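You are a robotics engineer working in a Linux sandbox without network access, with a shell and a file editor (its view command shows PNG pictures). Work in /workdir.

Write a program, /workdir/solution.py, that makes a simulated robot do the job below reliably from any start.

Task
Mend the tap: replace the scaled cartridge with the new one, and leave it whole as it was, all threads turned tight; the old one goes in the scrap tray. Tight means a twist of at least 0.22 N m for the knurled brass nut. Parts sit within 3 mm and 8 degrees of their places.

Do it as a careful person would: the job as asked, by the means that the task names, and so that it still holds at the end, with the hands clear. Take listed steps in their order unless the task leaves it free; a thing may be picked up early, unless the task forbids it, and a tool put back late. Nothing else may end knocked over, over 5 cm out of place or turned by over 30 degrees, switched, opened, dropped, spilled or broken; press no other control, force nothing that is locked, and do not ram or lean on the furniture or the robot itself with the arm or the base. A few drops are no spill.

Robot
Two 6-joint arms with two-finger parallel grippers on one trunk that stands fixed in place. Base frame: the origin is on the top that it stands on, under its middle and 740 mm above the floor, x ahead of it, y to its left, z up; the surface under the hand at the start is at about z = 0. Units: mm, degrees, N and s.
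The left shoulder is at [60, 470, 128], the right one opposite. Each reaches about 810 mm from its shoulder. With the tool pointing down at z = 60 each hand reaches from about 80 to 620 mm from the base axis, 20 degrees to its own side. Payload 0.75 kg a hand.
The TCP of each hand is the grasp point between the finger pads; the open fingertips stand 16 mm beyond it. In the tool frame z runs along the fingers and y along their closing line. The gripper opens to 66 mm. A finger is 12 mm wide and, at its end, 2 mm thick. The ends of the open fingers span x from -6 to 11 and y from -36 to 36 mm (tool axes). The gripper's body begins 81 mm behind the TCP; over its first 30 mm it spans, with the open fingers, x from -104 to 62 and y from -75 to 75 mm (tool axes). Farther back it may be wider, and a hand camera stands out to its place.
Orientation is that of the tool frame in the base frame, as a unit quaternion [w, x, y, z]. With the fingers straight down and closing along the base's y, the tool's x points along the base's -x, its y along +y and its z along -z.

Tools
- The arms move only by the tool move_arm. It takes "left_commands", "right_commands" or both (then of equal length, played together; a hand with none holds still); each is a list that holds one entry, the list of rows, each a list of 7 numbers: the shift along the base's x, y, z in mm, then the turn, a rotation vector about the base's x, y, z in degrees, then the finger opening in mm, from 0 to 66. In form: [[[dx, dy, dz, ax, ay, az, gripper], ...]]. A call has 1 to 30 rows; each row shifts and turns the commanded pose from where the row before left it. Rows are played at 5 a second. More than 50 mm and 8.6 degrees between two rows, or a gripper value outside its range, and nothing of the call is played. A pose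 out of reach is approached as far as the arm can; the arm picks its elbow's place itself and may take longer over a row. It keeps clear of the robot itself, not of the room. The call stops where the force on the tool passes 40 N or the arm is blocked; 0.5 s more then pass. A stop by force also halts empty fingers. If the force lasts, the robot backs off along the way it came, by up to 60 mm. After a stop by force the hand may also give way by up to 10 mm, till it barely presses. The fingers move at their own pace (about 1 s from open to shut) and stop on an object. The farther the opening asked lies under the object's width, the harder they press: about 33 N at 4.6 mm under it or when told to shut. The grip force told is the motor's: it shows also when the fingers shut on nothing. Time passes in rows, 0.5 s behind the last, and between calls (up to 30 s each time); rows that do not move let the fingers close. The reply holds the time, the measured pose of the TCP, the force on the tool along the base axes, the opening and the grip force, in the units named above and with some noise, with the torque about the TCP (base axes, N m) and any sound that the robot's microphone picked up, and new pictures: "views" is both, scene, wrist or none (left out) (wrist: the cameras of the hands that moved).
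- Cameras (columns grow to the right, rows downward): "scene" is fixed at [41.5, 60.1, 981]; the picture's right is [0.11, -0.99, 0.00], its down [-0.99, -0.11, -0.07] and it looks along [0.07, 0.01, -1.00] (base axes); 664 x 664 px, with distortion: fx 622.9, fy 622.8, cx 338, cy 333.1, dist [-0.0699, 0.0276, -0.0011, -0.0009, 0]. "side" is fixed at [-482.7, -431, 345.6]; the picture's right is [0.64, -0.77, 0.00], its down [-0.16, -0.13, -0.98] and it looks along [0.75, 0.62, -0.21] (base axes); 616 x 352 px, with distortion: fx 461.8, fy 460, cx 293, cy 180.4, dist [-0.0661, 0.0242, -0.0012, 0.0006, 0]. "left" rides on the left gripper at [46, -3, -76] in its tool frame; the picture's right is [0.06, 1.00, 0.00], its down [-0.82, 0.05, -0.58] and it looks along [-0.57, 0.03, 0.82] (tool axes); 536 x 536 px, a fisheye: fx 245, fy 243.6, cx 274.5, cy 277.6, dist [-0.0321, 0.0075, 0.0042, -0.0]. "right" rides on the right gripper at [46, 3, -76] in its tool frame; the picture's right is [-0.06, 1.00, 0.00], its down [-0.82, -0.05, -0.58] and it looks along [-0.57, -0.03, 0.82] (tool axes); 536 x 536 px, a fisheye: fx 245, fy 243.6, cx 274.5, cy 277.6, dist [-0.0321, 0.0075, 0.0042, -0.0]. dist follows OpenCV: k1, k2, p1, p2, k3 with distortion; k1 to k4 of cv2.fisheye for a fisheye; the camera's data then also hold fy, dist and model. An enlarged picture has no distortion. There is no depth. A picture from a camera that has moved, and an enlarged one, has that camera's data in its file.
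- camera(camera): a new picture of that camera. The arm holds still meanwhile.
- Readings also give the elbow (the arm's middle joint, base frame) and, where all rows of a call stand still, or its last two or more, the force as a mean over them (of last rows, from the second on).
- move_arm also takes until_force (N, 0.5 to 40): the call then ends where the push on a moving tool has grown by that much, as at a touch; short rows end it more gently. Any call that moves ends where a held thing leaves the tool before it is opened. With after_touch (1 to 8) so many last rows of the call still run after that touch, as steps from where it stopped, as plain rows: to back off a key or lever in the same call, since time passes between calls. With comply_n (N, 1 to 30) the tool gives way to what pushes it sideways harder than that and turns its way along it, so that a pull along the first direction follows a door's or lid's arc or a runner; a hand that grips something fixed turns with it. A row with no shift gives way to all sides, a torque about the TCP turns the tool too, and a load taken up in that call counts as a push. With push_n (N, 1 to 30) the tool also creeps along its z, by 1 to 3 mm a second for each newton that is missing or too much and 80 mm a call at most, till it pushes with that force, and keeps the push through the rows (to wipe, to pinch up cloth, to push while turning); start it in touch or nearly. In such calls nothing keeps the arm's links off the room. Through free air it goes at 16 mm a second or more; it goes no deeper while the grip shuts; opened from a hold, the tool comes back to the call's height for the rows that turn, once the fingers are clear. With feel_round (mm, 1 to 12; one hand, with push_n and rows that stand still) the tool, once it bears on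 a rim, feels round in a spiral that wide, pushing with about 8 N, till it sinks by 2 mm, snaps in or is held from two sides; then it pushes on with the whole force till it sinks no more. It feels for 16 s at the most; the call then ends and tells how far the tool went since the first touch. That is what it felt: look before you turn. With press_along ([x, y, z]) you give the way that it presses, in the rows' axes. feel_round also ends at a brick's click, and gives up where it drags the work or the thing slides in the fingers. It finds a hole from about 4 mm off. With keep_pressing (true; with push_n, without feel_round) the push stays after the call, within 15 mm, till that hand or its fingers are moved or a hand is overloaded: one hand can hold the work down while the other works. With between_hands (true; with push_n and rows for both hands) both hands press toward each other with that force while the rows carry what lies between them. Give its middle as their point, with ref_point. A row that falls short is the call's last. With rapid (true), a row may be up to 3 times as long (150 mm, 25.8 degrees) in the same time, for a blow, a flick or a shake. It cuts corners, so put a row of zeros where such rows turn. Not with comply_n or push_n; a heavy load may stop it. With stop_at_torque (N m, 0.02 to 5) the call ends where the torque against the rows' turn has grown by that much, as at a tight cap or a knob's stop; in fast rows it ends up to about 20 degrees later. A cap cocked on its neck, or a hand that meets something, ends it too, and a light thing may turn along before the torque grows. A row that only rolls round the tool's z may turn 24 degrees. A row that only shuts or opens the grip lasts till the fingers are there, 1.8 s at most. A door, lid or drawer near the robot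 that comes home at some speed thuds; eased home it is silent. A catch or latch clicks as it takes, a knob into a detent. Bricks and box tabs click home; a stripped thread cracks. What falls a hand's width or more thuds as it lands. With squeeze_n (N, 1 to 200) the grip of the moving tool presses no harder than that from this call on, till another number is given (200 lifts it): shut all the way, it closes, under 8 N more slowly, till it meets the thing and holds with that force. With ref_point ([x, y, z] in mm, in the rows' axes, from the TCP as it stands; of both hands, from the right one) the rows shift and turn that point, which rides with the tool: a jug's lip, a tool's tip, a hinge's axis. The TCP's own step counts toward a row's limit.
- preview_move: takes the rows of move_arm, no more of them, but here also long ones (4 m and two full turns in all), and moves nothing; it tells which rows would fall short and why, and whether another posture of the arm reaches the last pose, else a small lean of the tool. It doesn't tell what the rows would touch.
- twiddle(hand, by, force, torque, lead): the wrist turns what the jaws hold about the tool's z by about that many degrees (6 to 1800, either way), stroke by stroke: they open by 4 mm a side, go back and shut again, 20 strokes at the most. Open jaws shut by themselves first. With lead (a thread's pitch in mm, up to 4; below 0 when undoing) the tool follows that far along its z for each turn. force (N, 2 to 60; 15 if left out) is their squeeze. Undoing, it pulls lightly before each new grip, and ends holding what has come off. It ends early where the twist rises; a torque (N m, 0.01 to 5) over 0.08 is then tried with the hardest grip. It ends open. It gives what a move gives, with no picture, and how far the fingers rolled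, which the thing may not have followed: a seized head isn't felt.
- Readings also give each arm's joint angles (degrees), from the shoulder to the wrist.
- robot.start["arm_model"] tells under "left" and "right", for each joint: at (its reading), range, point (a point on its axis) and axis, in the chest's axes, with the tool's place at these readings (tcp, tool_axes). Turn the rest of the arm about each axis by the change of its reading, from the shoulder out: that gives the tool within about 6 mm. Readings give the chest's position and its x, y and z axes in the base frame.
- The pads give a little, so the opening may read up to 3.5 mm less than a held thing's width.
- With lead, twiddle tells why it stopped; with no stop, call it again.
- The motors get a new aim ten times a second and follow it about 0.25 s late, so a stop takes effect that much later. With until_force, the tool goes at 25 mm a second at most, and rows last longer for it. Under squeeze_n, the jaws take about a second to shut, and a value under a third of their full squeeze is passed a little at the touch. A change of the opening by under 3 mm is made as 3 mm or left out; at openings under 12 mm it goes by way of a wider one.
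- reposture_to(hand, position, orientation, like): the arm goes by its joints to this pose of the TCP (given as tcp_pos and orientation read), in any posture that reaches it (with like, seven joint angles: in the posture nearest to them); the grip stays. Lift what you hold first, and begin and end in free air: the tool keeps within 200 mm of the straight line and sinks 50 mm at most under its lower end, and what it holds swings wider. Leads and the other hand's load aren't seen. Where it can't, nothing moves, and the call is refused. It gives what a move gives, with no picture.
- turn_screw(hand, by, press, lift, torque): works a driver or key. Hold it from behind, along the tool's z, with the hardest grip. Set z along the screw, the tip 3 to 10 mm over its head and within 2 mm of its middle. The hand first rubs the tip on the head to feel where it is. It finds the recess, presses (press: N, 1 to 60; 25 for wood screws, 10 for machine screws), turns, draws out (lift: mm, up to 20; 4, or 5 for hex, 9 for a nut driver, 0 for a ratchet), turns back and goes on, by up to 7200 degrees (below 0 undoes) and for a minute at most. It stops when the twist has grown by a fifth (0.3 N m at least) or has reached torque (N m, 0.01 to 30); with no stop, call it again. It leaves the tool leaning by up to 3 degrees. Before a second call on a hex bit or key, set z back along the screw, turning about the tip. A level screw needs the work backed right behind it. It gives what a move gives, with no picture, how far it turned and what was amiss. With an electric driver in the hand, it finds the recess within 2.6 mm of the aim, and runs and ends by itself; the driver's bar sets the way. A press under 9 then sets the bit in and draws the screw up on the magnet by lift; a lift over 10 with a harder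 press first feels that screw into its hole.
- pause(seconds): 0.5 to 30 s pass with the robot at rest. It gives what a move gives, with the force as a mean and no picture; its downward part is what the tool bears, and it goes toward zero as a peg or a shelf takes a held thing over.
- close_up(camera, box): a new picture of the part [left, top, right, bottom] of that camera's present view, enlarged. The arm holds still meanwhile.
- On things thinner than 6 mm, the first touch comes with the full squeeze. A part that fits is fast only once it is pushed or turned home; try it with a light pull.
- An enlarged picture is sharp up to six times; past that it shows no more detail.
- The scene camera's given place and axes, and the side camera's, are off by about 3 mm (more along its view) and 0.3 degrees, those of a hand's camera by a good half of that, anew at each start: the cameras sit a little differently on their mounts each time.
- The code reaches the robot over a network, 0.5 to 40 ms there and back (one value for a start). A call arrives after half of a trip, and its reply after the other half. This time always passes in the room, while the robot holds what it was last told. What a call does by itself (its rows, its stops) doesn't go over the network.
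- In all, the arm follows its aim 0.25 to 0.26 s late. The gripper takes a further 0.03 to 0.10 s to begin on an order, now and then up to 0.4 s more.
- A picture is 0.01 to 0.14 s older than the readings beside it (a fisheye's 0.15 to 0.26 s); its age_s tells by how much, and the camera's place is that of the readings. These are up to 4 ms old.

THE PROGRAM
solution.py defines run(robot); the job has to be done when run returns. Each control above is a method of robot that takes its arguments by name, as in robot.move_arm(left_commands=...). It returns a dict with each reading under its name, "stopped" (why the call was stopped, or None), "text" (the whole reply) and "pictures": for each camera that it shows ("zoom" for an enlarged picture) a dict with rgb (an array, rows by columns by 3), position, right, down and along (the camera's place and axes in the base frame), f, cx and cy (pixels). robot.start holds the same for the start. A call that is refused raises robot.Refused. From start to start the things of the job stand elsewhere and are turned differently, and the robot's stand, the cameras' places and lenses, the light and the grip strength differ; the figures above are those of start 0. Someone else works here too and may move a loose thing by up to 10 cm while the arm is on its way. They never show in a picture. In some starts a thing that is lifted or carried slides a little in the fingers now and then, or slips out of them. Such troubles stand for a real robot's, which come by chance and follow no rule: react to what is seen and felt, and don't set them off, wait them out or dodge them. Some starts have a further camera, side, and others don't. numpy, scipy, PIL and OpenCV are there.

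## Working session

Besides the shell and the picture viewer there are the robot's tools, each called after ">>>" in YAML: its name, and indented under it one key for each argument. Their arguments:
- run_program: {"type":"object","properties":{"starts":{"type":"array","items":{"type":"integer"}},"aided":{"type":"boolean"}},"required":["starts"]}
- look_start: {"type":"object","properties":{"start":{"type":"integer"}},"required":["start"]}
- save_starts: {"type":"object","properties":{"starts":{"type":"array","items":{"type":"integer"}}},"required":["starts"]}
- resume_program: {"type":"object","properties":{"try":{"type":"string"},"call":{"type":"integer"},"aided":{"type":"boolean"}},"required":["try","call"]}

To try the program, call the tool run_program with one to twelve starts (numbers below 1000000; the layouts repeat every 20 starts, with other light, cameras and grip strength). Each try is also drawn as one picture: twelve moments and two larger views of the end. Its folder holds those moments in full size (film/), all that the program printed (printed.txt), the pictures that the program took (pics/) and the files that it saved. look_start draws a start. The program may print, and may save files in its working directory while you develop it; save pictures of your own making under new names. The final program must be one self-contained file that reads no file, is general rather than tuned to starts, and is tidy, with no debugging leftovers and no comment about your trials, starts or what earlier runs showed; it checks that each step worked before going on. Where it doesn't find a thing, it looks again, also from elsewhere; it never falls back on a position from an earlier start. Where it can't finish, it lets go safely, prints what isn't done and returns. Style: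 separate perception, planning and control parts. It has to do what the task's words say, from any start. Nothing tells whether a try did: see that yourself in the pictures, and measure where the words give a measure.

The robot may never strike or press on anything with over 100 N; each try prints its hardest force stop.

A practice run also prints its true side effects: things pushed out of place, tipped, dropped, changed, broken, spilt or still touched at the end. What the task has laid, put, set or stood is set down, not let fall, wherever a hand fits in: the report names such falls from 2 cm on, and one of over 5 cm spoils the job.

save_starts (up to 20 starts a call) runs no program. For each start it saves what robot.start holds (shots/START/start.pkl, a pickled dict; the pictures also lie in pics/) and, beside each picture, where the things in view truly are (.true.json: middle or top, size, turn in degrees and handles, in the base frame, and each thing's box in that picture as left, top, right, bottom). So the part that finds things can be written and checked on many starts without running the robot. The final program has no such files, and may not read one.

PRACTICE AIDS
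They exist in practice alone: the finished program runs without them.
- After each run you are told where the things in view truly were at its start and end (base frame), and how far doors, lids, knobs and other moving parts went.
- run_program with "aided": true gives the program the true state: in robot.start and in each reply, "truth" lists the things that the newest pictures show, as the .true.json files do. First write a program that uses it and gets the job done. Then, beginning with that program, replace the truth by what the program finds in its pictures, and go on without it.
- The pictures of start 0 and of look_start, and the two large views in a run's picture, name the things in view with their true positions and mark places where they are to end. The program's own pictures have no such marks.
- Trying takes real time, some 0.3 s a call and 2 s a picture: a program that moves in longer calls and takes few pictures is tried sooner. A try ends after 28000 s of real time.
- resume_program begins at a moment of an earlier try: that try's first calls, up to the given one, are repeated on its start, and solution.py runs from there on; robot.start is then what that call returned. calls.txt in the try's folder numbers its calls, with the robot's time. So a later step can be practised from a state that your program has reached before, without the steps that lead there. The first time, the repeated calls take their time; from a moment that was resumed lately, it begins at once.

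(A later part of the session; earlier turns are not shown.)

```bash
cd /workdir; cat src/g1_scout.py
```

```text
# ======================================================================================
# The job: looking for things
# ======================================================================================

FOUND, AGREED = 0.45, 0.55  # the least score of a search and the least support of a match


class Scout:
    """Takes the cameras to the things and keeps the bench's record of them up to date."""

    def __init__(self, robot, bench, crew):
        self.robot, self.bench, self.crew = robot, bench, crew
        self.tap_deviations = (7, 7, 5)  # how well the tap's x, y and yaw are known

    # Rough places, by colour

    def look_at_scene(self):
        view = View(self.robot.camera(camera="scene")["pictures"]["scene"])
        first = self.bench.scene
        view.table_colour = first.table_colour if first else table_colour(view)
        return view

    def spot(self, view, thing, centre=(180, 0), reach=420):
        """Search a view for a thing that stands on the table: its place, or None."""
        bench = self.bench
        beneath = {thing, TRAY if thing is OLD_CARTRIDGE else None} | bench.fitted
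        score, place = search(view, thing, np.array(centre), reach,
                              allowed=lambda xy: bench.heights(xy, 5, beneath) == 0)
        return place if score > FOUND else None

    def hunt(self, thing):
        """Look for a thing with the hands' cameras, from one place after another."""
        for hand in sorted(self.crew.hands, key=lambda hand: hand is not self.crew.busy):
            for goal in self.bench.lookouts(hand.arm):
                self.crew.travel(hand, goal, least=goal[2, 3])
                place = self.spot(hand.look(), thing)
                if place is not None:
                    return place
        raise GiveUp(f"the {thing.name} is nowhere to be seen")

    def find_again(self, hand, thing, near):
        """Look for a thing that is not where it was: round about, from above, then everywhere."""
        goal = upright(*near[:2], min(hand.arm.ceiling(near), 190), yaw_of(hand.pose)) @ DOWN
        self.crew.travel(hand, goal, least=goal[2, 3])
        place = self.spot(hand.look(), thing, near[:2], 150)
        if place is None:
            self.crew.use(None)
            place = self.spot(self.look_at_scene(), thing, near[:2], 300)
        self.bench.places[thing] = self.hunt(thing) if place is None else place

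    def refresh(self):
        """See from above whether the tray or the new cartridge has been moved."""
        view, places = self.look_at_scene(), self.bench.places
        for thing in (TRAY, NEW_CARTRIDGE):
            if thing in places and thing not in self.bench.fitted:
                place = self.spot(view, thing, places[thing][:2, 3], 130)
                if place is not None and distance(place, places[thing]) > 25:
                    places[thing] = place

    def survey(self):
        bench, crew = self.bench, self.crew
        for hand in crew.hands:
            hand.glide(crew.home(hand), pace=30)
            hand.table_colour = table_colour(hand.look())
        bench.scene = self.look_at_scene()
        for thing in (LEAFLET, TAP, TRAY, NEW_CARTRIDGE):
            region = ((480, 150), 330) if thing is LEAFLET else ()
            place = self.spot(bench.scene, thing, *region)
            if place is not None:
                bench.places[thing] = place
        if TAP not in bench.places:
            self.tap_deviations = (25, 25, 10)
        for thing in (TAP, TRAY, NEW_CARTRIDGE):
            if thing not in bench.places:
                bench.places[thing] = self.hunt(thing)
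        for part in (*COVERS, OLD_CARTRIDGE):
            bench.fit(part)
        self.calibrate(crew.nearest(bench.places[TAP]))

    # The errors of the arms

    def calibrate(self, hand):
        """Learn the errors of an arm's readings by looking at the tap from several places."""
        bench, arm = self.bench, hand.arm
        expected = bench.places[TAP]
        hand.width = OPEN
        for goal in bench.tap_lookouts(arm):
            self.crew.travel(hand, goal, least=goal[2, 3])
            if arm.mount is arm.given_mount:
                hand.measure_mount()
            guess = bench.places[TAP]
            if not arm.sightings:
                score, guess = search(hand.look(), TAP, guess[:2, 3], 80)
                if score < FOUND:
                    continue
            view = hand.look(guess[:3, 3] + [0, 0, 50])
            if not arm.sightings:
                guess = match(view, BOARD, guess, spread(3, 3, 10, 3, 3, 4), bench.on_tap()).pose
            self.sight_tap(hand, view, guess, spread(3, 3, 3, 0.7, 0.7, 1), expected)
        if not arm.sightings:
            raise Mishap("the tap cannot be made out")
        self.tap_deviations = (0.01, 0.01, 0.01)

    def sight_tap(self, hand, view, guess, covariance, expected):
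        bench = self.bench
        hiders = bench.on_tap() + ([(hand.load.shape, hand.load_pose)] if hand.load else [])
        seen = match(view, tap_shape(bench.fitted), guess, covariance, hiders)
        if seen.support > AGREED:
            bench.move_tap(hand.arm.calibrate(view, seen, expected, self.tap_deviations))
            hand.place(view)

    # Exact poses, by edges

    def see_on_tap(self, hand, part):
        """Measure where a part sits on the tap, with the hand over it; tell whether it is there."""
        bench = self.bench
        view = hand.look(carry(bench.seat(part), [0, 0, part.height / 2]))
        seen = match(view, part.shape, bench.places.get(part, bench.seat(part)),
                     spread(1.5, 1.5, 2, 0.3, 0.3, 2), bench.hiders(part))
        if seen.support < AGREED:
            guesses = [bench.seat(part, rise) for rise in np.arange(0, part.entry + 4, 5)]
            seen = best_match(view, part.shape, guesses, spread(2, 2, 3, 3, 3, 5), bench.hiders(part))
        if seen.support > AGREED:
            bench.fitted.add(part)
            bench.places[part] = levelled(seen.pose)
        return seen.support > AGREED

    def see_on_table(self, hand, part):
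        """Measure where a part stands, with the hand over its last known place."""
        known = self.bench.places[part]
        view = hand.look(carry(known, [0, 0, part.height / 2]))
        guess = search(view, part, known[:2, 3], 25, floor=known[2, 3])[1]
        if part is not LEVER:
            guess = upright(*guess[:3, 3], yaw_of(known))
        turns = (0, 30, -30) if part in CARTRIDGES else (0,)
        seen = best_match(view, part.shape, [guess @ upright(yaw=turn) for turn in turns],
                          spread(2, 2, 3, 0.5, 0.5, 7))
        if seen.support < AGREED:
            self.find_again(hand, part, known[:2, 3])
            raise Mishap(f"the {part.name} is not where it was")
        self.bench.places[part] = levelled(seen.pose)
        return view

    def read_lug(self, hand):
        """Find how the new cartridge is turned, looking from several sides if need be."""
        bench, part = self.bench, NEW_CARTRIDGE
        for twist in (0, 110, -110, 50, -50):
            xy = bench.places[part][:2, 3]
            yaw = bench.best_yaw(hand.arm, xy, part.height + 34, {part}, twist=twist)
            self.crew.travel(hand, bench.hover(part, yaw), least=120)
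            place = find_lug(self.see_on_table(hand, part), bench.places[part])
            if place is not None:
                bench.places[part] = place
                return
        raise Mishap("the lug of the new cartridge does not show")

    def see_load(self, hand):
        """Measure how the part lies in the fingers; the view, or None if it is not made out."""
        part, hiders = hand.load, self.bench.hiders(hand.load)
        view = hand.look(carry(hand.load_pose, [0, 0, part.height / 2]))
        # The part may shift along the pads and swing about the line between them.
        into_part = np.transpose([six(inverse(hand.held) @ from_six(unit / 100) @ hand.held) * 100
                                  for unit in np.eye(6)])
        covariance = into_part @ spread(2.5, 1, 3, 1, 4, 2) @ into_part.T
        seen = match(view, part.shape, hand.load_pose, covariance, hiders)
        if seen.support < AGREED + 0.1:
            guesses = [hand.pose @ pose((x, 0, z), (0, swing, 0)) @ hand.held
                       for z in (0, 7, 14) for x in (0, -7, 7) for swing in (0, -15, 15)]
            seen = best_match(view, part.shape, guesses, covariance, hiders)
        if seen.support < AGREED:
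            return None
        hand.held = inverse(hand.pose) @ seen.pose
        return view

    def find_lost(self, hand, part):
        """Look for a part that has left the fingers: on the tap, then on the table."""
        bench, near = self.bench, hand.pose[:2, 3]
        bench.take(part)
        if bench.at_tap(hand.pose, within=50):
            above = upright(*bench.places[TAP][:2, 3], 190, yaw_of(hand.pose)) @ DOWN
            self.crew.travel(hand, above, least=190)
            if self.see_on_tap(hand, part):
                return
        self.find_again(hand, part, near)
```

```bash
cd /workdir; cat src/g2_job.py; cat build.py; cat dev/dbg.py
```

```text
# ======================================================================================
# The job: handling things
# ======================================================================================

ATTEMPTS = 8
PITCH = 1.33  # of the nut's thread
TIGHT = 0.45  # N m as read, which takes in the friction of the wrist
TRAY_FLOOR = 4


class Mender:
    def __init__(self, robot):
        self.bench = Bench()
        self.crew = Crew(robot, self.bench)
        self.scout = Scout(robot, self.bench, self.crew)

    def steps(self):
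        yield "find the things", self.scout.survey
        for part in COVERS:
            yield f"take off the {part.name}", partial(self.take_off, part)
        yield "put the scaled cartridge into the scrap tray", self.scrap
        for part in (NEW_CARTRIDGE, *COVERS[::-1]):
            yield f"fit the {part.name}", partial(self.put_on, part)
        yield "move the hands clear", partial(self.crew.use, None)

    def attempt(self, step):
        """Do a step; after a mishap, put things in order and do it again."""
        for count in range(ATTEMPTS):
            try:
                if count:
                    self.recover()
                return step()
            except Mishap as mishap:
                print(f"  {mishap}")
        raise GiveUp("it went wrong again and again")

    def empty_hand(self):
        """Get the hand that is out empty and clear; tell which part has to be looked for."""
        hand, bench = self.crew.busy, self.bench
        if hand is None:
            return None
        part = hand.load
        if part and hand.opening > 4:
            if part not in bench.places:
                if bench.at_tap(hand.pose):
                    self.lift(hand, STEM_TOP)
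                self.park(hand, hand.pose[:2, 3])
                return None
            hand.touch_down()
        self.release(hand)
        hand.rise(max(min(hand.arm.ceiling(hand.pose[:2, 3]), 190) - hand.pose[2, 3], 0))
        return part

    def recover(self):
        part = self.empty_hand()
        if part:
            self.scout.find_lost(self.crew.busy, part)

    # Picking up and setting down

    def pick(self, hand, part, for_tap=False):
        """Take a part from the tap or from the table, and lift it clear."""
        bench, scout = self.bench, self.scout
        if not hand.arm.sightings:
            scout.calibrate(hand)
        fitted = part in bench.fitted
        screwed = fitted and part is NUT
        hand.width = min(part.width + 24, OPEN)
        if part is NEW_CARTRIDGE and for_tap and not fitted:
            scout.read_lug(hand)
        yaw = bench.stroke(hand.arm)[0] if screwed else bench.grip_yaw(hand.arm, part, for_tap)
        self.crew.travel(hand, bench.hover(part, yaw), least=120)
        if not fitted:
            scout.see_on_table(hand, part)
        elif not scout.see_on_tap(hand, part):
            raise Mishap(f"the {part.name} does not show on the tap")
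        place = bench.places[part]
        if fitted and abs(place[2, 3] - part.seat) < 2.5:
            place[2, 3] = part.seat
        if part.grip_yaws:
            yaw += wrap(yaw_of(place) - yaw, 90)
        goal = upright(*place[:2, 3], place[2, 3] + part.grip, yaw) @ DOWN
        hand.settle(bench.hover(part, yaw), within=2.5)
        hand.glide(upright(z=3) @ goal, pace=10)
        hand.settle(goal, within=1.2, within_height=1.0)
        hand.load, hand.held = part, inverse(goal) @ place
        self.take_hold(hand)
        if screwed:
            self.unscrew(hand)
        if fitted and part is RING:
            self.leave_cartridge(hand)
        self.lift(hand, (NECK_TOP if part in CARTRIDGES else STEM_TOP) if fitted else 0)
        self.check_hold(hand)
        bench.take(part)

    def leave_cartridge(self, hand):
        """Raise the ring a little and make sure that the cartridge under it does not follow."""
        bench = self.bench
        hand.rise(8, pace=4)
        bench.places[RING] = hand.load_pose
        for part in bench.fitted.intersection(CARTRIDGES):
            if self.scout.see_on_tap(hand, part) and bench.places[part][2, 3] > part.seat + 4:
                bench.fit(part)
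                raise Mishap("the fingers have caught the cartridge as well as the ring")

    @staticmethod
    def lift(hand, over):
        """Raise the hand until its load is clear of this height."""
        height = max(over + 14 + hand.held[2, 3], hand.pose[2, 3])
        hand.glide(upright(*hand.pose[:2, 3], height, yaw_of(hand.pose)) @ DOWN, pace=8)

    def take_hold(self, hand):
        hand.set_fingers(SHUT)
        self.check_hold(hand)

    @staticmethod
    def check_hold(hand):
        if abs(hand.opening - hand.load.width) > 3:
            raise Mishap(f"the {hand.load.name} is not between the fingers as it should be")

    @staticmethod
    def release(hand):
        hand.play([np.array([0, 0, 2.5, 0, 0, 0])])
        hand.set_fingers(hand.opening + 20)
        hand.load = None

    def set_down(self, hand, xy, floor=0.0):
        """Stand the part that the hand holds at this place."""
        bench, part = self.bench, hand.load
        self.scout.see_load(hand)
        hand.glide(upright(*xy, floor + 12, yaw_of(hand.load_pose)) @ inverse(hand.held), pace=10)
        hand.touch_down()
        place = upright(*hand.load_pose[:2, 3], floor, yaw_of(hand.load_pose))
        self.release(hand)
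        bench.places[part] = place
        hand.glide(bench.hover(part, yaw_of(hand.pose)))
        self.scout.see_on_table(hand, part)

    def park(self, hand, near, others=()):
        """Stand the hand's load at a free place that the other hands given reach as well."""
        bench, part = self.bench, hand.load
        self.scout.refresh()
        xy = bench.free_spot([each.arm for each in (hand, *others)], part, near)
        twist = hand.arm.twist(hand.pose[:2, 3], yaw_of(hand.pose))
        yaw = bench.best_yaw(hand.arm, xy, part.grip, twist=twist, load=underside(part, hand.held))
        self.crew.travel(hand, upright(*xy, hand.held[2, 3] + 24, yaw) @ DOWN)
        self.set_down(hand, xy)

    def fetch(self, part, goal, for_tap=False):
        """Get a part into a hand that reaches the goal, by way of the table if need be."""
        crew, places = self.crew, self.bench.places
        takers, givers = crew.able(goal), crew.able(places[part])
        if not (takers and givers):
            raise GiveUp(f"the {part.name} or the place for it is out of reach")
        if not crew.able(places[part], goal):
            between = (places[part][:2, 3] + goal[:2, 3]) / 2
            self.pick(givers[0], part)
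            self.park(givers[0], between, takers[:1])
        hand = next(iter(crew.able(places[part], goal)), takers[0])
        self.pick(hand, part, for_tap)
        return hand

    # The nut

    def regrip(self, hand, yaw):
        """Open the fingers round the nut, turn the wrist to this yaw and take hold again."""
        hand.set_fingers(OPEN)
        arm, xy = hand.arm, hand.pose[:2, 3]
        hand.roll(arm.twist(xy, yaw_of(hand.pose)) - arm.twist(xy, yaw))
        middle = self.bench.seat(NUT, NUT.proud / 2 + NUT.grip)[:3, 3]
        hand.settle(upright(*middle, yaw) @ DOWN, within=1.3)
        self.take_hold(hand)

    def turn_nut(self, hand, angle, **options):
        turned = hand.roll(angle, **options)
        self.check_hold(hand)
        return turned

    def unscrew(self, hand):
        low, high = self.bench.stroke(hand.arm)
        loose = self.bench.places[NUT][2, 3] > NUT.seat + NUT.proud - 1.5
        to_go = 0 if loose else 360 * NUT.proud / PITCH + 90
        for stroke in range(20):
            height = hand.pose[2, 3]
            if stroke or not loose:
                to_go -= self.turn_nut(hand, -np.clip(to_go + 10, 70, high - low))
            if to_go <= 0:
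                hand.rise(10, pace=4)
                if hand.pose[2, 3] - height > 6:
                    return
                hand.play([np.array([0, 0, -10, 0, 0, 0])])
            self.regrip(hand, low)
        raise Mishap("the nut does not come off")

    def screw(self, hand):
        low, high = self.bench.stroke(hand.arm)
        self.turn_nut(hand, min(high - low, 150), pace=15, **pushing(3))
        self.bench.fit(NUT)
        for _ in range(24):
            self.regrip(hand, high)
            self.turn_nut(hand, high - low, pace=10, stop_at_torque=0.15)
            if hand.reply["stopped"]:
                self.regrip(hand, high)
                for _ in range(20):
                    hand.play([np.r_[0, 0, 0, 3 * hand.roll_axis], STILL, STILL])
                    if -hand.torque > TIGHT:
                        return
        raise Mishap("the nut does not come tight")

    # The steps

    def take_off(self, part):
        if part in self.bench.fitted:
            tap = self.bench.places[TAP]
            hand = self.crew.nearest(tap)
            self.pick(hand, part)
            self.park(hand, tap[:2, 3])

    def scrap(self):
        bench, part = self.bench, OLD_CARTRIDGE
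        if bench.in_tray(bench.places[part]):
            return
        self.scout.refresh()
        hand = self.fetch(part, bench.places[TRAY])
        for _ in range(4):
            known = bench.places[TRAY]
            yaw = bench.best_yaw(hand.arm, known[:2, 3], part.grip, {TRAY})
            self.crew.travel(hand, upright(*known[:2, 3], part.grip + 55, yaw) @ DOWN)
            place = self.scout.spot(hand.look(), TRAY, known[:2, 3], 130)
            if place is None:
                raise Mishap("the scrap tray is not where it was")
            bench.places[TRAY] = place
            if distance(place, known) < 15:
                self.set_down(hand, place[:2, 3], TRAY_FLOOR)
                break
        if part not in bench.places or not bench.in_tray(bench.places[part]):
            raise Mishap("the scaled cartridge is not in the scrap tray")

    def line_up(self, hand):
        """Bring the hand's load upright over its seat, just short of where it may touch."""
        bench, part = self.bench, hand.load
        tap = bench.places[TAP]
        if part.grip_yaws:
            yaw = yaw_of(tap) - yaw_of(hand.load_pose) + yaw_of(hand.pose)
        elif part is NUT:
            yaw = bench.stroke(hand.arm)[1]
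        else:
            yaws = np.arange(-180, 180, 10.0)
            yaw = yaws[bench.merit_at_tap(hand.arm, part, yaws).argmax()]
        over = NECK_TOP if part in CARTRIDGES else STEM_TOP
        self.crew.travel(hand, upright(*tap[:2, 3], over + 18 + part.grip, yaw) @ DOWN)
        view = self.scout.see_load(hand)
        if view is None or not firmly_held(part, hand.held):
            raise Mishap(f"the {part.name} has shifted in the fingers")
        self.scout.sight_tap(hand, view, tap, spread(1, 1, 1.5, 0.3, 0.3, 0.5), tap)
        turn = 0 if part.grip_yaws else yaw_of(hand.load_pose) - yaw_of(tap)
        goal = bench.seat(part) @ upright(yaw=turn) @ inverse(hand.held)
        hand.settle(upright(z=over + 14 - part.seat) @ goal, within=1.5, lever=part.grip)
        if over > part.seat + part.entry:
            hand.glide(upright(z=part.entry + 13) @ goal, pace=6)
        hand.settle(upright(z=part.entry + 3) @ goal, within=0.8, lever=part.grip, sink=3.5)

    def feel_in(self, hand):
        """Lower the load onto the tap, working it in where it catches; tell whether it is in."""
        part = hand.load
        depth = part.seat + part.proud + 3
        for count in range(5):
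            if count:
                hand.stir(swing=8 if part.grip_yaws and count > 1 else 0)
            hand.touch_down()
            if count and hand.load_pose[2, 3] > depth:
                self.scout.see_load(hand)
            if hand.load_pose[2, 3] < depth:
                return True
            if tilt_of(hand.load_pose) > 5:
                break
        return False

    def insert(self, hand):
        for _ in range(3):
            self.line_up(hand)
            hand.snapped = False
            if self.feel_in(hand):
                return
            self.lift(hand, NECK_TOP if hand.load in CARTRIDGES else STEM_TOP)
        raise Mishap(f"the {hand.load.name} does not go in")

    @staticmethod
    def snap_home(hand):
        for force in (8, 14, 19, 24, 29, 30):
            if not hand.snapped:
                hand.press(force)
        hand.press(1)
        if not hand.snapped:
            raise Mishap(f"the {hand.load.name} does not snap home")

    def put_on(self, part):
        bench = self.bench
        hand = self.fetch(part, bench.places[TAP], for_tap=True)
        self.insert(hand)
        if part is NUT:
            self.screw(hand)
        elif part.proud:
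            self.snap_home(hand)
        self.release(hand)
        bench.fit(part)
        hand.glide(bench.hover(part, yaw_of(hand.pose)))
        if not self.scout.see_on_tap(hand, part) or bench.places[part][2, 3] > part.seat + 2.8:
            raise Mishap(f"the {part.name} does not sit as it should")
        bench.fit(part)


def run(robot):
    mender = Mender(robot)
    steps = list(mender.steps())
    for index, (name, step) in enumerate(steps):
        print(name)
        try:
            mender.attempt(step)
        except (GiveUp, robot.Refused) as reason:
            print(f"Stopped: {reason}. Not done: {'; '.join(name for name, _ in steps[index:])}.")
            with suppress(Mishap, GiveUp, robot.Refused):
                mender.empty_hand()
                mender.crew.use(None)
            return
    print("The tap is mended.")
import sys,glob
s=''.join(open(f).read() for f in sorted(glob.glob('/workdir/src/*.py'))).rstrip('\n')+'\n'
open('/workdir/dev/sol.py','w').write(s)
a=sys.argv[1:]
if a:
    res=(glob.glob(f'/workdir/runs/{a[1]}*')[0]+'/replies.pkl',int(a[2])) if len(a)>2 else None
    s+=f'\n\n_RESUME={res!r}\n'+''.join(open(f'/workdir/dev/{t}.py').read() for t in a[0].split('+'))
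open('/workdir/solution.py','w').write(s)
import pickle as _pk, os as _os, time as _time, sys as _sys
np.set_printoptions(precision=1,suppress=True,linewidth=170)
_N={}; _LOG=[]; _ST={'robot':None,'truth':None,'t':0,'calls':0,'n':0}
for _k,_v in list(globals().items()):
    if isinstance(_v,Part): _N[id(_v.shape)]=_v.name
    elif isinstance(_v,Shape): _N[id(_v)]=_k
def _overlay(view,shape,placed,hid,txt):
    im=(255*(view.rgb[...,::-1]/255.)**.8).astype(np.uint8).copy()
    if shape is not None and placed is not None:
        tc=inverse(view.pose)@placed; P=shape.outline(inverse(tc)[:3,3],[(o,inverse(w)@placed) for o,w in hid])[0]; L=carry(tc,P); L=L[view.shows(L)]
        for u in view.pixels(L): cv2.circle(im,tuple(np.round(u*8).astype(int).tolist()),9,(255,0,255),-1,cv2.LINE_AA,3)
    elif placed is not None:
        u=view.pixels(carry(inverse(view.pose),placed[:3,3])); cv2.circle(im,tuple(np.clip(u,-999,999).astype(int).tolist()),8,(255,0,255),1)
    cv2.putText(im,txt,(4,40),0,.7,(0,255,255),2); _os.makedirs('dbg',exist_ok=True); cv2.imwrite(f"dbg/{_ST['n']:03d}.jpg",im); _ST['n']+=1
def _vd(view): return dict(rgb=cv2.imencode('.png',view.rgb)[1],**{k:v for k,v in view.__dict__.items() if k not in('rgb','smooth','chroma','shares')})
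def _tr(name):
    key={'new cartridge':'cartridge','scaled cartridge':'scaled','dome cover':'dome'}.get(name,name)
    for t in _ST['truth'] or []:
        if 'centre' in t and (t['name']==key if key=='cartridge' else key in t['name'] and key!='tap'): return f" true {t['centre'][:2]} z{t['foot_top_z'][0]} y{t['yaw']} t{t['tilt']}"
    return ''
def _p(M): return f"{M[:3,3]} y{yaw_of(M):.1f} t{tilt_of(M):.1f}"
_match=match
def match(view,shape,guess,cov,hiders=()):
    m=_match(view,shape,guess,cov,hiders); name=_N.get(id(shape),'tap')
    print(f"   #{_ST['n']} t{_ST['t']:.0f} match {name} s{m.support:.2f} {_p(m.pose)} d{six(inverse(guess)@m.pose)}{_tr(name)}")
    _LOG.append(dict(n=_ST['n'],kind='match',name=name,view=_vd(view),guess=guess,cov=cov,pose=m.pose,support=m.support,hiders=[(_N.get(id(s)),p) for s,p in hiders],truth=_ST['truth'],by=_sys._getframe(1).f_code.co_name))
    _overlay(view,shape,m.pose,hiders,f"{name} {m.support:.2f}"); return m
_search=search
def search(view,thing,centre,reach,*a,**k):
    s,p=_search(view,thing,centre,reach,*a,**k)
    print(f"   #{_ST['n']} t{_ST['t']:.0f} search {thing.name} ({view.lens},{reach}) s{s:.2f} {p is not None and _p(p)}{_tr(thing.name)}")
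    _LOG.append(dict(n=_ST['n'],kind='search',name=thing.name,view=_vd(view),centre=centre,reach=reach,pose=p,score=s,truth=_ST['truth']))
    _overlay(view,None,p,(),f"{thing.name} {s:.2f}"); return s,p
_lug=find_lug
def find_lug(view,placed):
    r=_lug(view,placed); print(f"   lug {r is not None and yaw_of(r):.0f}{_tr('new cartridge')}"); return r
_cal=Arm.calibrate
def _calibrate(self,view,seen,tap,dev):
    p=_cal(self,view,seen,tap,dev); r,into,w=self.sightings[-1]
    res=[carry(into@inverse(self.forward(r+self.offsets)@self.mount)@p,[0,0,110])-[0,0,110] for r,into,w in self.sightings]
    print('   cal',self.offsets,six(inverse(self.given_mount)@self.finger_mount)[:3],six(inverse(self.finger_mount)@self.mount)[:3],_p(p),'res',res[-1],f'{np.abs(res).max():.1f}'); return p
Arm.calibrate=_calibrate
def _wrap(cls,name):
    f=getattr(cls,name)
    def g(self,*a,**k):
        c=_ST['calls']
        try: return f(self,*a,**k)
        finally:
            ex=f" under {(self.pose@self.held)[:3,3]}" if self.load else ''
            if name=='settle': ex=f" miss {step_between(self.pose,a[0])}"
            print(f"    c{_ST['calls']} {name}{[round(float(x),1) for x in a if np.isscalar(x)] or ''} x{_ST['calls']-c} {self.pose[:3,3]} y{yaw_of(self.pose):.0f} o{self.opening} M{-self.torque:.2f}{ex}")
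    setattr(cls,name,g)
for _n in('settle','touch_down','stir','roll','set_fingers'): _wrap(Hand,_n)
def _pack(rep):
    rep=dict(rep); rep['pictures']={k:{**p,'rgb':cv2.imencode('.png',p['rgb'])[1]} for k,p in (rep.get('pictures') or {}).items()}; return rep
def _unpack(rep):
    rep=dict(rep); rep['pictures']={k:{**p,'rgb':cv2.imdecode(p['rgb'],1)} for k,p in rep['pictures'].items()}; return rep
_REC=[]
class _Robot:
    def __init__(s,r):
        s.r=r; s.start=r.start; s.Refused=r.Refused; s.old=[]; s.f=open('trace.txt','w',buffering=1)
        if _RESUME:
            s.old=_pk.load(open(_RESUME[0],'rb'))[:_RESUME[1]+1]; s.start=_unpack(s.old[0][1])
            if s.old[-1][0]=='move_arm': s.old[-1]=('move_arm',_pack({**s.old[-1][1],**r.start,'pictures':{}}))
        _REC.append(('start',_pack(s.start)))
    def __getattr__(s,n):
        def f(**k):
            _ST['calls']+=1; c=_ST['calls']
            if c<len(s.old):
                assert s.old[c][0]==n,(c,n,s.old[c][0]); rep=_unpack(s.old[c][1])
            else: rep=getattr(s.r,n)(**k)
            _REC.append((n,_pack(rep))); _ST['t']=rep.get('time',_ST['t'])
            if rep.get('pictures'): _ST['truth']=rep.get('truth')
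            o={a:b for a,b in k.items() if 'commands' not in a}
            for h in('left','right'):
                if h+'_commands' in k:
                    R=np.array(k[h+'_commands'][0]); print(f"c{c} t{_ST['t']} {h[0]} n{len(R)} {R.sum(0)[:6]} w{R[-1,6]:.0f} {o or ''} -> {np.array(rep[h+'_tcp_pos'])} F{np.array(rep[h+'_wrist_force'])} Mz{rep[h+'_wrist_torque'][2]} o{rep[h+'_opening']} {rep.get('stopped') or ''} {rep.get('heard') or ''}",file=s.f)
            if rep.get('stopped') or rep.get('heard'): print(f"    c{c} t{_ST['t']} !! {rep.get('stopped')} / {rep.get('heard')}",o)
            return rep
        return f
_run=run
def run(robot):
    out=_sys.stdout; _sys.stdout=open('log.txt','w',buffering=1)
    try: _run(_Robot(robot))
    except Exception:
        import traceback; traceback.print_exc(file=_sys.stdout)
    finally:
        _sys.stdout=out; _pk.dump(_LOG,open('log.pkl','wb')); _pk.dump(_REC,open('replies.pkl','wb'))
        L=open('log.txt').read().splitlines(); S=[l for l in L if not l.startswith('   ') and (l.startswith(' ') or not l.startswith(('take','fit','put','find','move')))]
        print('\n'.join(S[-12:]))
```

```bash
cd /workdir; cut -c1-220 runs/035_start11/log.txt | grep -n "fit the new" ; cut -c1-220 runs/035_start11/log.txt | sed -n '/fit the new/,$p' | head -60; cat dev/sum.py; cat dev/tools.py; cat dev/ed.py; cat dev/sheet.py
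```

```text
137:fit the new cartridge
fit the new cartridge
   #61 t300 search new cartridge (None,25) s0.81 [  6.4 -98.    0. ] y-0.0 t0.0 true [5.0, -92.0] z0.0 y13.0 t0
   #62 t300 match new cartridge s0.71 [  6.1 -96.4  -2.7] y11.9 t0.5 d[-0.3  1.6 -2.7  0.5 -0.2 11.9] true [5.0, -92.0] z0.0 y13.0 t0
   #63 t300 match new cartridge s0.71 [  6.  -96.4  -2.7] y12.5 t0.5 d[  0.5   1.6  -2.7   0.4  -0.3 -17.5] true [5.0, -92.0] z0.0 y13.0 t0
   #64 t300 match new cartridge s0.54 [  5.7 -95.8  -3. ] y-29.0 t1.3 d[-1.7  1.5 -3.   0.9  1.   1. ] true [5.0, -92.0] z0.0 y13.0 t0
    c208 settle x12 [  6.6 -92.5 119.9] y95 o32.0 M-0.05 miss [-0.6 -3.9 -2.6  0.2 -0.2  7.6]
    c221 settle x12 [  6.4 -93.1 119.8] y95 o32.0 M-0.04 miss [ -0.4  -3.3 -41.5   0.1  -0.1   7.5]
    c222 set_fingers[0.0] x1 [  5.9 -92.9 119.6] y95 o0.0 M-0.06 under [  5.5 -93.   38.6]
  the new cartridge is not between the fingers as it should be
    c224 set_fingers[20.0] x1 [  6.4 -93.5 119.9] y95 o19.8 M-0.03 under [  6.5 -93.8  38.9]
  there is no way to that place
    c227 set_fingers[39.8] x1 [  4.7 -92.3 201.3] y95 o40.0 M0.01
Traceback (most recent call last):
  File "solution.py", line 1811, in run
    try: _run(_Robot(robot))
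         ~~~~^^^^^^^^^^^^^^^
  File "solution.py", line 1717, in run
    mender.attempt(step)
    ~~~~~~~~~~~~~~^^^^^^
  File "solution.py", line 1430, in attempt
    return step()
  File "solution.py", line 1697, in put_on
    hand = self.fetch(part, bench.places[TAP], for_tap=True)
  File "solution.py", line 1550, in fetch
    takers, givers = crew.able(goal), crew.able(places[part])
                                                ~~~~~~^^^^^^
KeyError: Part(name='new cartridge', blocks=[Block(top=60, radius=18, half_width=0.0, near=0.0, far=0.0), Block(top=86, radius=7, half_width=0.0, near=0.0, far=0.0)], extent=42, patches=[Patch(z=42, colours='blue', weigh
import sys,glob,re,pickle,numpy as np
import os; LOW=float(os.environ.get('LOW',.0))
for pat in sys.argv[1:]:
  for d in sorted(glob.glob(f'/workdir/runs/{pat}*')):
    try: L=open(d+'/log.txt').read().splitlines()
    except FileNotFoundError: continue
    step='';out=[];st={}
    want=False
    for l in L:
        if want and ' true ' in l: out.append('        -> '+l.strip()[:40]+' ... '+l[l.index(' true '):]); want=False
        if 'left the tool' in l and '!!' in l: want=True; l=re.sub(r'\(\w+ hand\): the held.*measured one','LEFT',l)
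        elif 'left the tool' in l: continue
        if not l.startswith(' '): step=l.replace('take off the','-').replace('fit the','+').replace('put the scaled cartridge into the scrap tray','scrap').replace(' ','')[:6]; continue
        if not l.startswith('   ') and f'[{step}] {l.strip()}' not in out: out.append(f'[{step}] {l.strip()}')
        if ' stir ' in l: st[step]=st.get(step,0)+1
        if '!!' in l and 'torque grew' not in l and '/ snap' not in l and '/ pop' not in l: out.append(f'[{step}] {l.strip()[:130]}')
    G=pickle.load(open(d+'/log.pkl','rb')); mins={}
    for i,e in enumerate(G):
        if e['kind']=='match':
            same=i+1<len(G) and G[i+1]['kind']=='match' and G[i+1]['name']==e['name'] and G[i+1]['by']=='best_match' and e['support']<=.8
            if not same and e['support']<LOW: out.append(f"low #{e['n']} {e['name']} {e['by']} {e['support']:.2f}")
            if e['by']=='see_load' and e['support']>.6:
                dd=np.linalg.inv(e['guess'])@e['pose']; t=np.degrees(np.arccos(min(dd[2,2],1)))
                if t>6 or np.linalg.norm(dd[:3,3])>7: out.append(f"slide #{e['n']} {e['name']} {np.round(dd[:3,3],1)} {t:.0f}deg")
    print(d.split('/')[-1],'stirs',st,'|',[l for l in L if not l.startswith(' ')][-1][:70]); 
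    for o in out[:14]: print('     ',o)
import sys,os,pickle,glob,json; sys.path.insert(0,'/workdir'); sys.path.insert(0,'/workdir/dev')
from sol import *
import sol,mont
np.set_printoptions(precision=2,suppress=True,linewidth=190)
def overlay(view,items,S=1,gamma=.75):
    im=(255*(view.rgb[...,::-1]/255.)**gamma).astype(np.uint8); im=cv2.resize(im,None,fx=S,fy=S,interpolation=cv2.INTER_CUBIC)
    for k,it in enumerate(items):
        shape,placed=it[:2]; hid=it[2] if len(it)>2 else ()
        tc=inverse(view.pose)@placed; P=shape.outline(inverse(tc)[:3,3],[(o,inverse(w)@placed) for o,w in hid])[0]; L=carry(tc,P); L=L[view.shows(L)]
        for u in view.pixels(L): cv2.circle(im,tuple(np.round(((u+.5)*S-.5)*8).astype(int).tolist()),8,[(255,0,255),(0,255,255),(255,255,0)][k%3],-1,cv2.LINE_AA,3)
    return im
def save(ims,cols,size,labels=None,f='b'):
    p=f'/workdir/view/{f}.png'
    if os.path.exists(p): os.remove(p)
    mont.montage(ims,p,cols,size,labels or ['']*len(ims))
def rtool(r,s):
    M=pose(r[s+'_tcp_pos']); M[:3,:3]=Rotation.from_quat(np.roll(r[s+'_orientation'],-1)).as_matrix(); return M
def gfit(build,p0,sig,rounds=((12,(6,4,3,2)),(6,(3,2,1.5)),(3,(1.5,1,1)),(3,(1,.7,.7))),init=None):
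    """build(p) -> [(view, shape, placed, hiders)]"""
    p0=np.array(p0,float); p=p0.copy() if init is None else init.copy(); info=np.diag(1/np.array(sig,float)**2)
    for reach,widths in rounds:
        items=build(p); var=[build(p+1e-3*e) for e in np.eye(len(p))]; rows=[]; own=[]
        for i,(v,sh,pl,hid) in enumerate(items):
            tc=inverse(v.pose)@pl; eye=inverse(tc)[:3,3]
            P,Tn,O,cue=Shape(sh.edges).outline(eye); V=sh.outline(eye,[(o,inverse(w)@pl) for o,w in hid])[0]
            g=np.repeat(np.arange(len(sh.edges)),[len(e.trace(eye)[0]) for e in sh.edges])
            vis=set(map(tuple,V)); ok=np.array([tuple(x) in vis for x in P])&v.shows(carry(tc,P))
            if ok.sum()<3: continue
            f=lambda X:v.pixels(carry(tc,X[ok])); uv=f(P); n=(f(P+.01*Tn)-uv)[:,::-1]*[-1,1]; n/=np.linalg.norm(n,axis=1)[:,None]+1e-12
            n[((f(P+.01*O)-uv)*n).sum(1)<0]*=-1; A=np.zeros((len(uv),len(p)))
            for k,it in enumerate(var):
                v2,s2,p2,_=it[i]
                if np.array_equal(p2,pl) and s2.edges==sh.edges: continue
                t2=inverse(v.pose)@p2; P2=np.concatenate([e.trace(eye)[0] for e in s2.edges]); A[:,k]=((v.pixels(carry(t2,P2[ok]))-uv)*n).sum(1)/1e-3
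            rows.append((A,*edges_across(v,uv,n,cue[ok],np.full(len(uv),float(reach))),g[ok],np.full(len(uv),i)))
        A,pos,st,g,vi=[np.concatenate(x) for x in zip(*rows)]; x=np.zeros(len(p))
        for sg in np.repeat(widths,2):
            l=st*np.exp(-.5*((pos-(A@x)[:,None])/sg)**2); w=l/(l.sum(-1,keepdims=True)+.15)/max(sg,1)**2
            H=A.T@(A*w.sum(1)[:,None])+info; x=np.linalg.solve(H,A.T@(w*pos).sum(1)-info@(p-p0))
        p+=x
    s=l.max(1)
    print('edge support',np.array([s[g==k].mean() if (g==k).any() else -1 for k in range(g.max()+1)])); print('view support',np.array([s[vi==k].mean() for k in np.unique(vi)]))
    return p,np.sqrt(np.diag(np.linalg.inv(H)))
def logs(run):
    out={}
    for e in pickle.load(open(glob.glob(f'/workdir/runs/{run}*')[0]+'/log.pkl','rb')): out[e['n']]=e
    return out
def view_of(e):
    v=View.__new__(View); v.__dict__.update(e['view']); v.rgb=cv2.imdecode(e['view']['rgb'],1); return v
def crop(im,v,P,half,S=1):
    u=(v.pixels(carry(inverse(v.pose),P))*S).astype(int); h=int(half*S); im=cv2.copyMakeBorder(im,h,h,h,h,0); return im[u[1]:u[1]+2*h,u[0]:u[0]+2*h]
SHAPES={p.name:p.shape for p in vars(sol).values() if isinstance(p,Part)}; SHAPES['BOARD']=BOARD
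PARTS={p.name:p for p in vars(sol).values() if isinstance(p,Thing)}
def hiders_of(e): return [(SHAPES[n],p) for n,p in e['hiders']]
def truth_of(e,name=None):
    name=name or e['name']; key={'new cartridge':'cartridge','scaled cartridge':'scaled','dome cover':'dome'}.get(name,name)
    for t in e['truth'] or []:
        if 'centre' in t and (t['name']==key if key=='cartridge' else key in t['name']): return t
def refit(entries,shape,p0,sig,half=110,cols=4,zsig=.5,mid=15):
    V=[]
    for e in entries:
        v=view_of(e); t=truth_of(e); g=e['pose'].copy(); hand=e['by']=='see_load'; hid=hiders_of(e)
        if not hand: g=levelled(g)
        g[2,3]=t['foot_top_z'][0]+(.3 if hand else 0)
        cov=spread(1.5,1.5,1,1.5,1.5,1.5) if hand else spread(1.5,1.5,zsig,.3,.3,1.5)
        m=match(v,shape(p0),g,cov,hid); V.append((v,g,cov,hid,m.pose))
    n=len(p0); init=np.r_[p0,np.concatenate([six(inverse(x[1])@x[4]) for x in V])]
    build=lambda p:[(v,shape(p),g@from_six(p[n+6*k:n+6*k+6]),hid) for k,(v,g,c,hid,_) in enumerate(V)]
    p,sd=gfit(build,np.r_[p0,np.zeros(6*len(V))],np.r_[sig,np.concatenate([np.sqrt(np.diag(v[2])) for v in V])],((8,(5,4,3,2)),(5,(3,2,1.5)),(3,(1.5,1,1)),(3,(1,.7,.7))),init)
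    print(p[:n],sd[:n]); print(p[n:].reshape(-1,6))
    return [crop(overlay(v,[(s,m,h)],2),v,carry(m,[0,0,mid]),half,2) for v,s,m,h in build(p)]
def matches(runs,name): return [e for r in runs for e in logs(r).values() if e['kind']=='match' and e['name']==name]
import glob
def sub(a,b,n=1):
    hits=[f for f in sorted(glob.glob('/workdir/src/*.py')) if a in open(f).read()]
    assert len(hits)==1,(hits,a); s=open(hits[0]).read(); assert n==0 or s.count(a)==n,(s.count(a),a); open(hits[0],'w').write(s.replace(a,b))
def redo(start,end,new):
    """replace from `start` up to (not including) the next `end`"""
    hits=[f for f in sorted(glob.glob('/workdir/src/*.py')) if start in open(f).read()]
    assert len(hits)==1,(hits,start); s=open(hits[0]).read(); assert s.count(start)==1,start; i=s.index(start); j=s.index(end,i+len(start)) if end else len(s); open(hits[0],'w').write(s[:i]+new+s[j:])
import sys,glob,os; sys.path.insert(0,'/workdir'); import mont
d=glob.glob(f'/workdir/runs/{sys.argv[1]}*')[0]; n=[]
for a in sys.argv[4:]:
    n+=list(range(int(a.split('-')[0]),int(a.split('-')[-1])+1))
f=[f'{d}/dbg/{i:03d}.jpg' for i in n]; f=[x for x in f if os.path.exists(x)]
if os.path.exists('/workdir/view/b.png'): os.remove('/workdir/view/b.png')
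mont.montage(f,'/workdir/view/b.png',int(sys.argv[2]),int(sys.argv[3]))
```

```bash
cd /workdir; ls runs/035_start11 runs/035_start11/film; tail -22 runs/035_start11/trace.txt | cut -c1-220
```

```text
runs/035_start11:
calls.txt
dbg
film
film.png
log.pkl
log.txt
pics
printed.txt
replies.pkl
solution.py
trace.txt

runs/035_start11/film:
00_0s.png
01_21s.png
02_41s.png
03_64s.png
04_84s.png
05_110s.png
06_132s.png
07_167s.png
08_198s.png
09_232s.png
10_273s.png
11_328s.png
c207 t308.4 r n4 [-0.7 -3.6 -2.5  0.3 -0.1  7.1] w32  -> [  8.7 -96.4 119.8] F[0.7 2.3 0.2] Mz-0.05 o32.0  
c208 t309.1 r n4 [-0.7 -3.5 -2.5  0.4 -0.2  7. ] w32  -> [  8.6 -96.4 119.8] F[0.4 2.6 0.2] Mz-0.05 o32.0  
c209 t309.9 r n6 [ -0.4  -3.6 -46.4  -0.8  -0.3   7.4] w32  -> [  8.6 -96.5 119.8] F[-0.4  1.4  0. ] Mz-0.06 o32.0  
c210 t310.6 r n5 [ -0.3  -3.2 -38.4   0.3  -0.1   6.8] w32  -> [  8.6 -96.5 119.7] F[ 0.4  2.1 -0.4] Mz-0.04 o32.0  
c211 t311.3 r n5 [ -0.3  -3.2 -38.3   0.3  -0.1   6.8] w32  -> [  8.6 -96.6 119.7] F[-0.1  2.2 -0.2] Mz-0.08 o32.0  
c212 t312.1 r n5 [ -0.3  -3.1 -38.3   0.3  -0.1   6.8] w32  -> [  8.5 -96.6 119.7] F[-0.3  1.7  0.6] Mz-0.08 o32.0  
c213 t312.8 r n5 [ -0.2  -3.1 -38.3   0.3  -0.    6.8] w32  -> [  8.5 -96.7 119.7] F[-1.3  1.5  0.1] Mz-0.05 o32.0  
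c214 t313.5 r n5 [ -0.2  -3.  -38.3   0.3  -0.    6.8] w32  -> [  8.5 -96.7 119.7] F[0.3 1.1 0.4] Mz-0.06 o32.0  
c215 t314.3 r n5 [ -0.2  -3.  -38.3   0.3  -0.    6.8] w32  -> [  8.5 -96.8 119.7] F[-0.8  1.2 -0.5] Mz-0.05 o32.0  
c216 t315.0 r n5 [ -0.2  -2.9 -38.3   0.3  -0.    6.8] w32  -> [  8.4 -96.8 119.7] F[ 0.1  1.5 -0.2] Mz-0.02 o32.0  
c217 t315.7 r n5 [ -0.1  -2.9 -38.3   0.3  -0.    6.8] w32  -> [  8.4 -96.8 119.7] F[-0.1  1.  -0.3] Mz-0.03 o32.0  
c218 t316.5 r n5 [ -0.1  -2.9 -38.3   0.3  -0.    6.8] w32  -> [  8.5 -97.  119.7] F[-0.3  2.3  0.4] Mz-0.02 o32.0  
c219 t317.2 r n5 [ -0.2  -2.7 -38.3   0.3  -0.    6.7] w32  -> [  8.5 -97.  119.7] F[-0.1  1.4 -0.4] Mz-0.06 o32.0  
c220 t317.9 r n5 [ -0.2  -2.7 -38.3   0.3  -0.    6.7] w32  -> [  8.4 -97.  119.7] F[ 0.3  0.6 -0.2] Mz-0.08 o32.0  
c221 t318.7 r n5 [ -0.1  -2.7 -38.3   0.3  -0.    6.7] w32  -> [  8.4 -97.  119.7] F[0.5 2.  0.4] Mz-0.04 o32.0  
c222 t320.0 r n2 [0. 0. 0. 0. 0. 0.] w0  -> [  7.9 -96.8 119.5] F[-0.5  1.   0. ] Mz-0.06 o0.0  
c223 t320.7 r n1 [0.  0.  2.5 0.  0.  0. ] w0  -> [  7.9 -97.2 119.6] F[-0.1  1.9 -0.2] Mz-0.04 o0.0  
c224 t322.1 r n2 [0. 0. 0. 0. 0. 0.] w20  -> [  8.4 -97.4 119.8] F[-0.1  2.8  0. ] Mz-0.03 o19.8  
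c225 t324.0 r n7 [-0.4  0.6 81.7  1.8  0.3  0.4] w20  -> [  7.4 -96.1 198.6] F[ 1.2  0.2 -2.1] Mz0.06 o19.8  
c226 t325.8 r n1 [0.  0.  2.5 0.  0.  0. ] w20  -> [  7.1 -96.4 200.3] F[ 0.5  1.  -2.3] Mz0.02 o19.8  
c227 t326.9 r n2 [0. 0. 0. 0. 0. 0.] w40  -> [  6.4 -96.3 201.2] F[ 1.2  0.5 -2.5] Mz0.01 o40.0  
c228 t328.1 r n3 [0. 0. 0. 0. 0. 0.] w40  -> [  6.3 -96.2 201.5] F[-0.2  1.6 -2.3] Mz0.03 o40.0  
```

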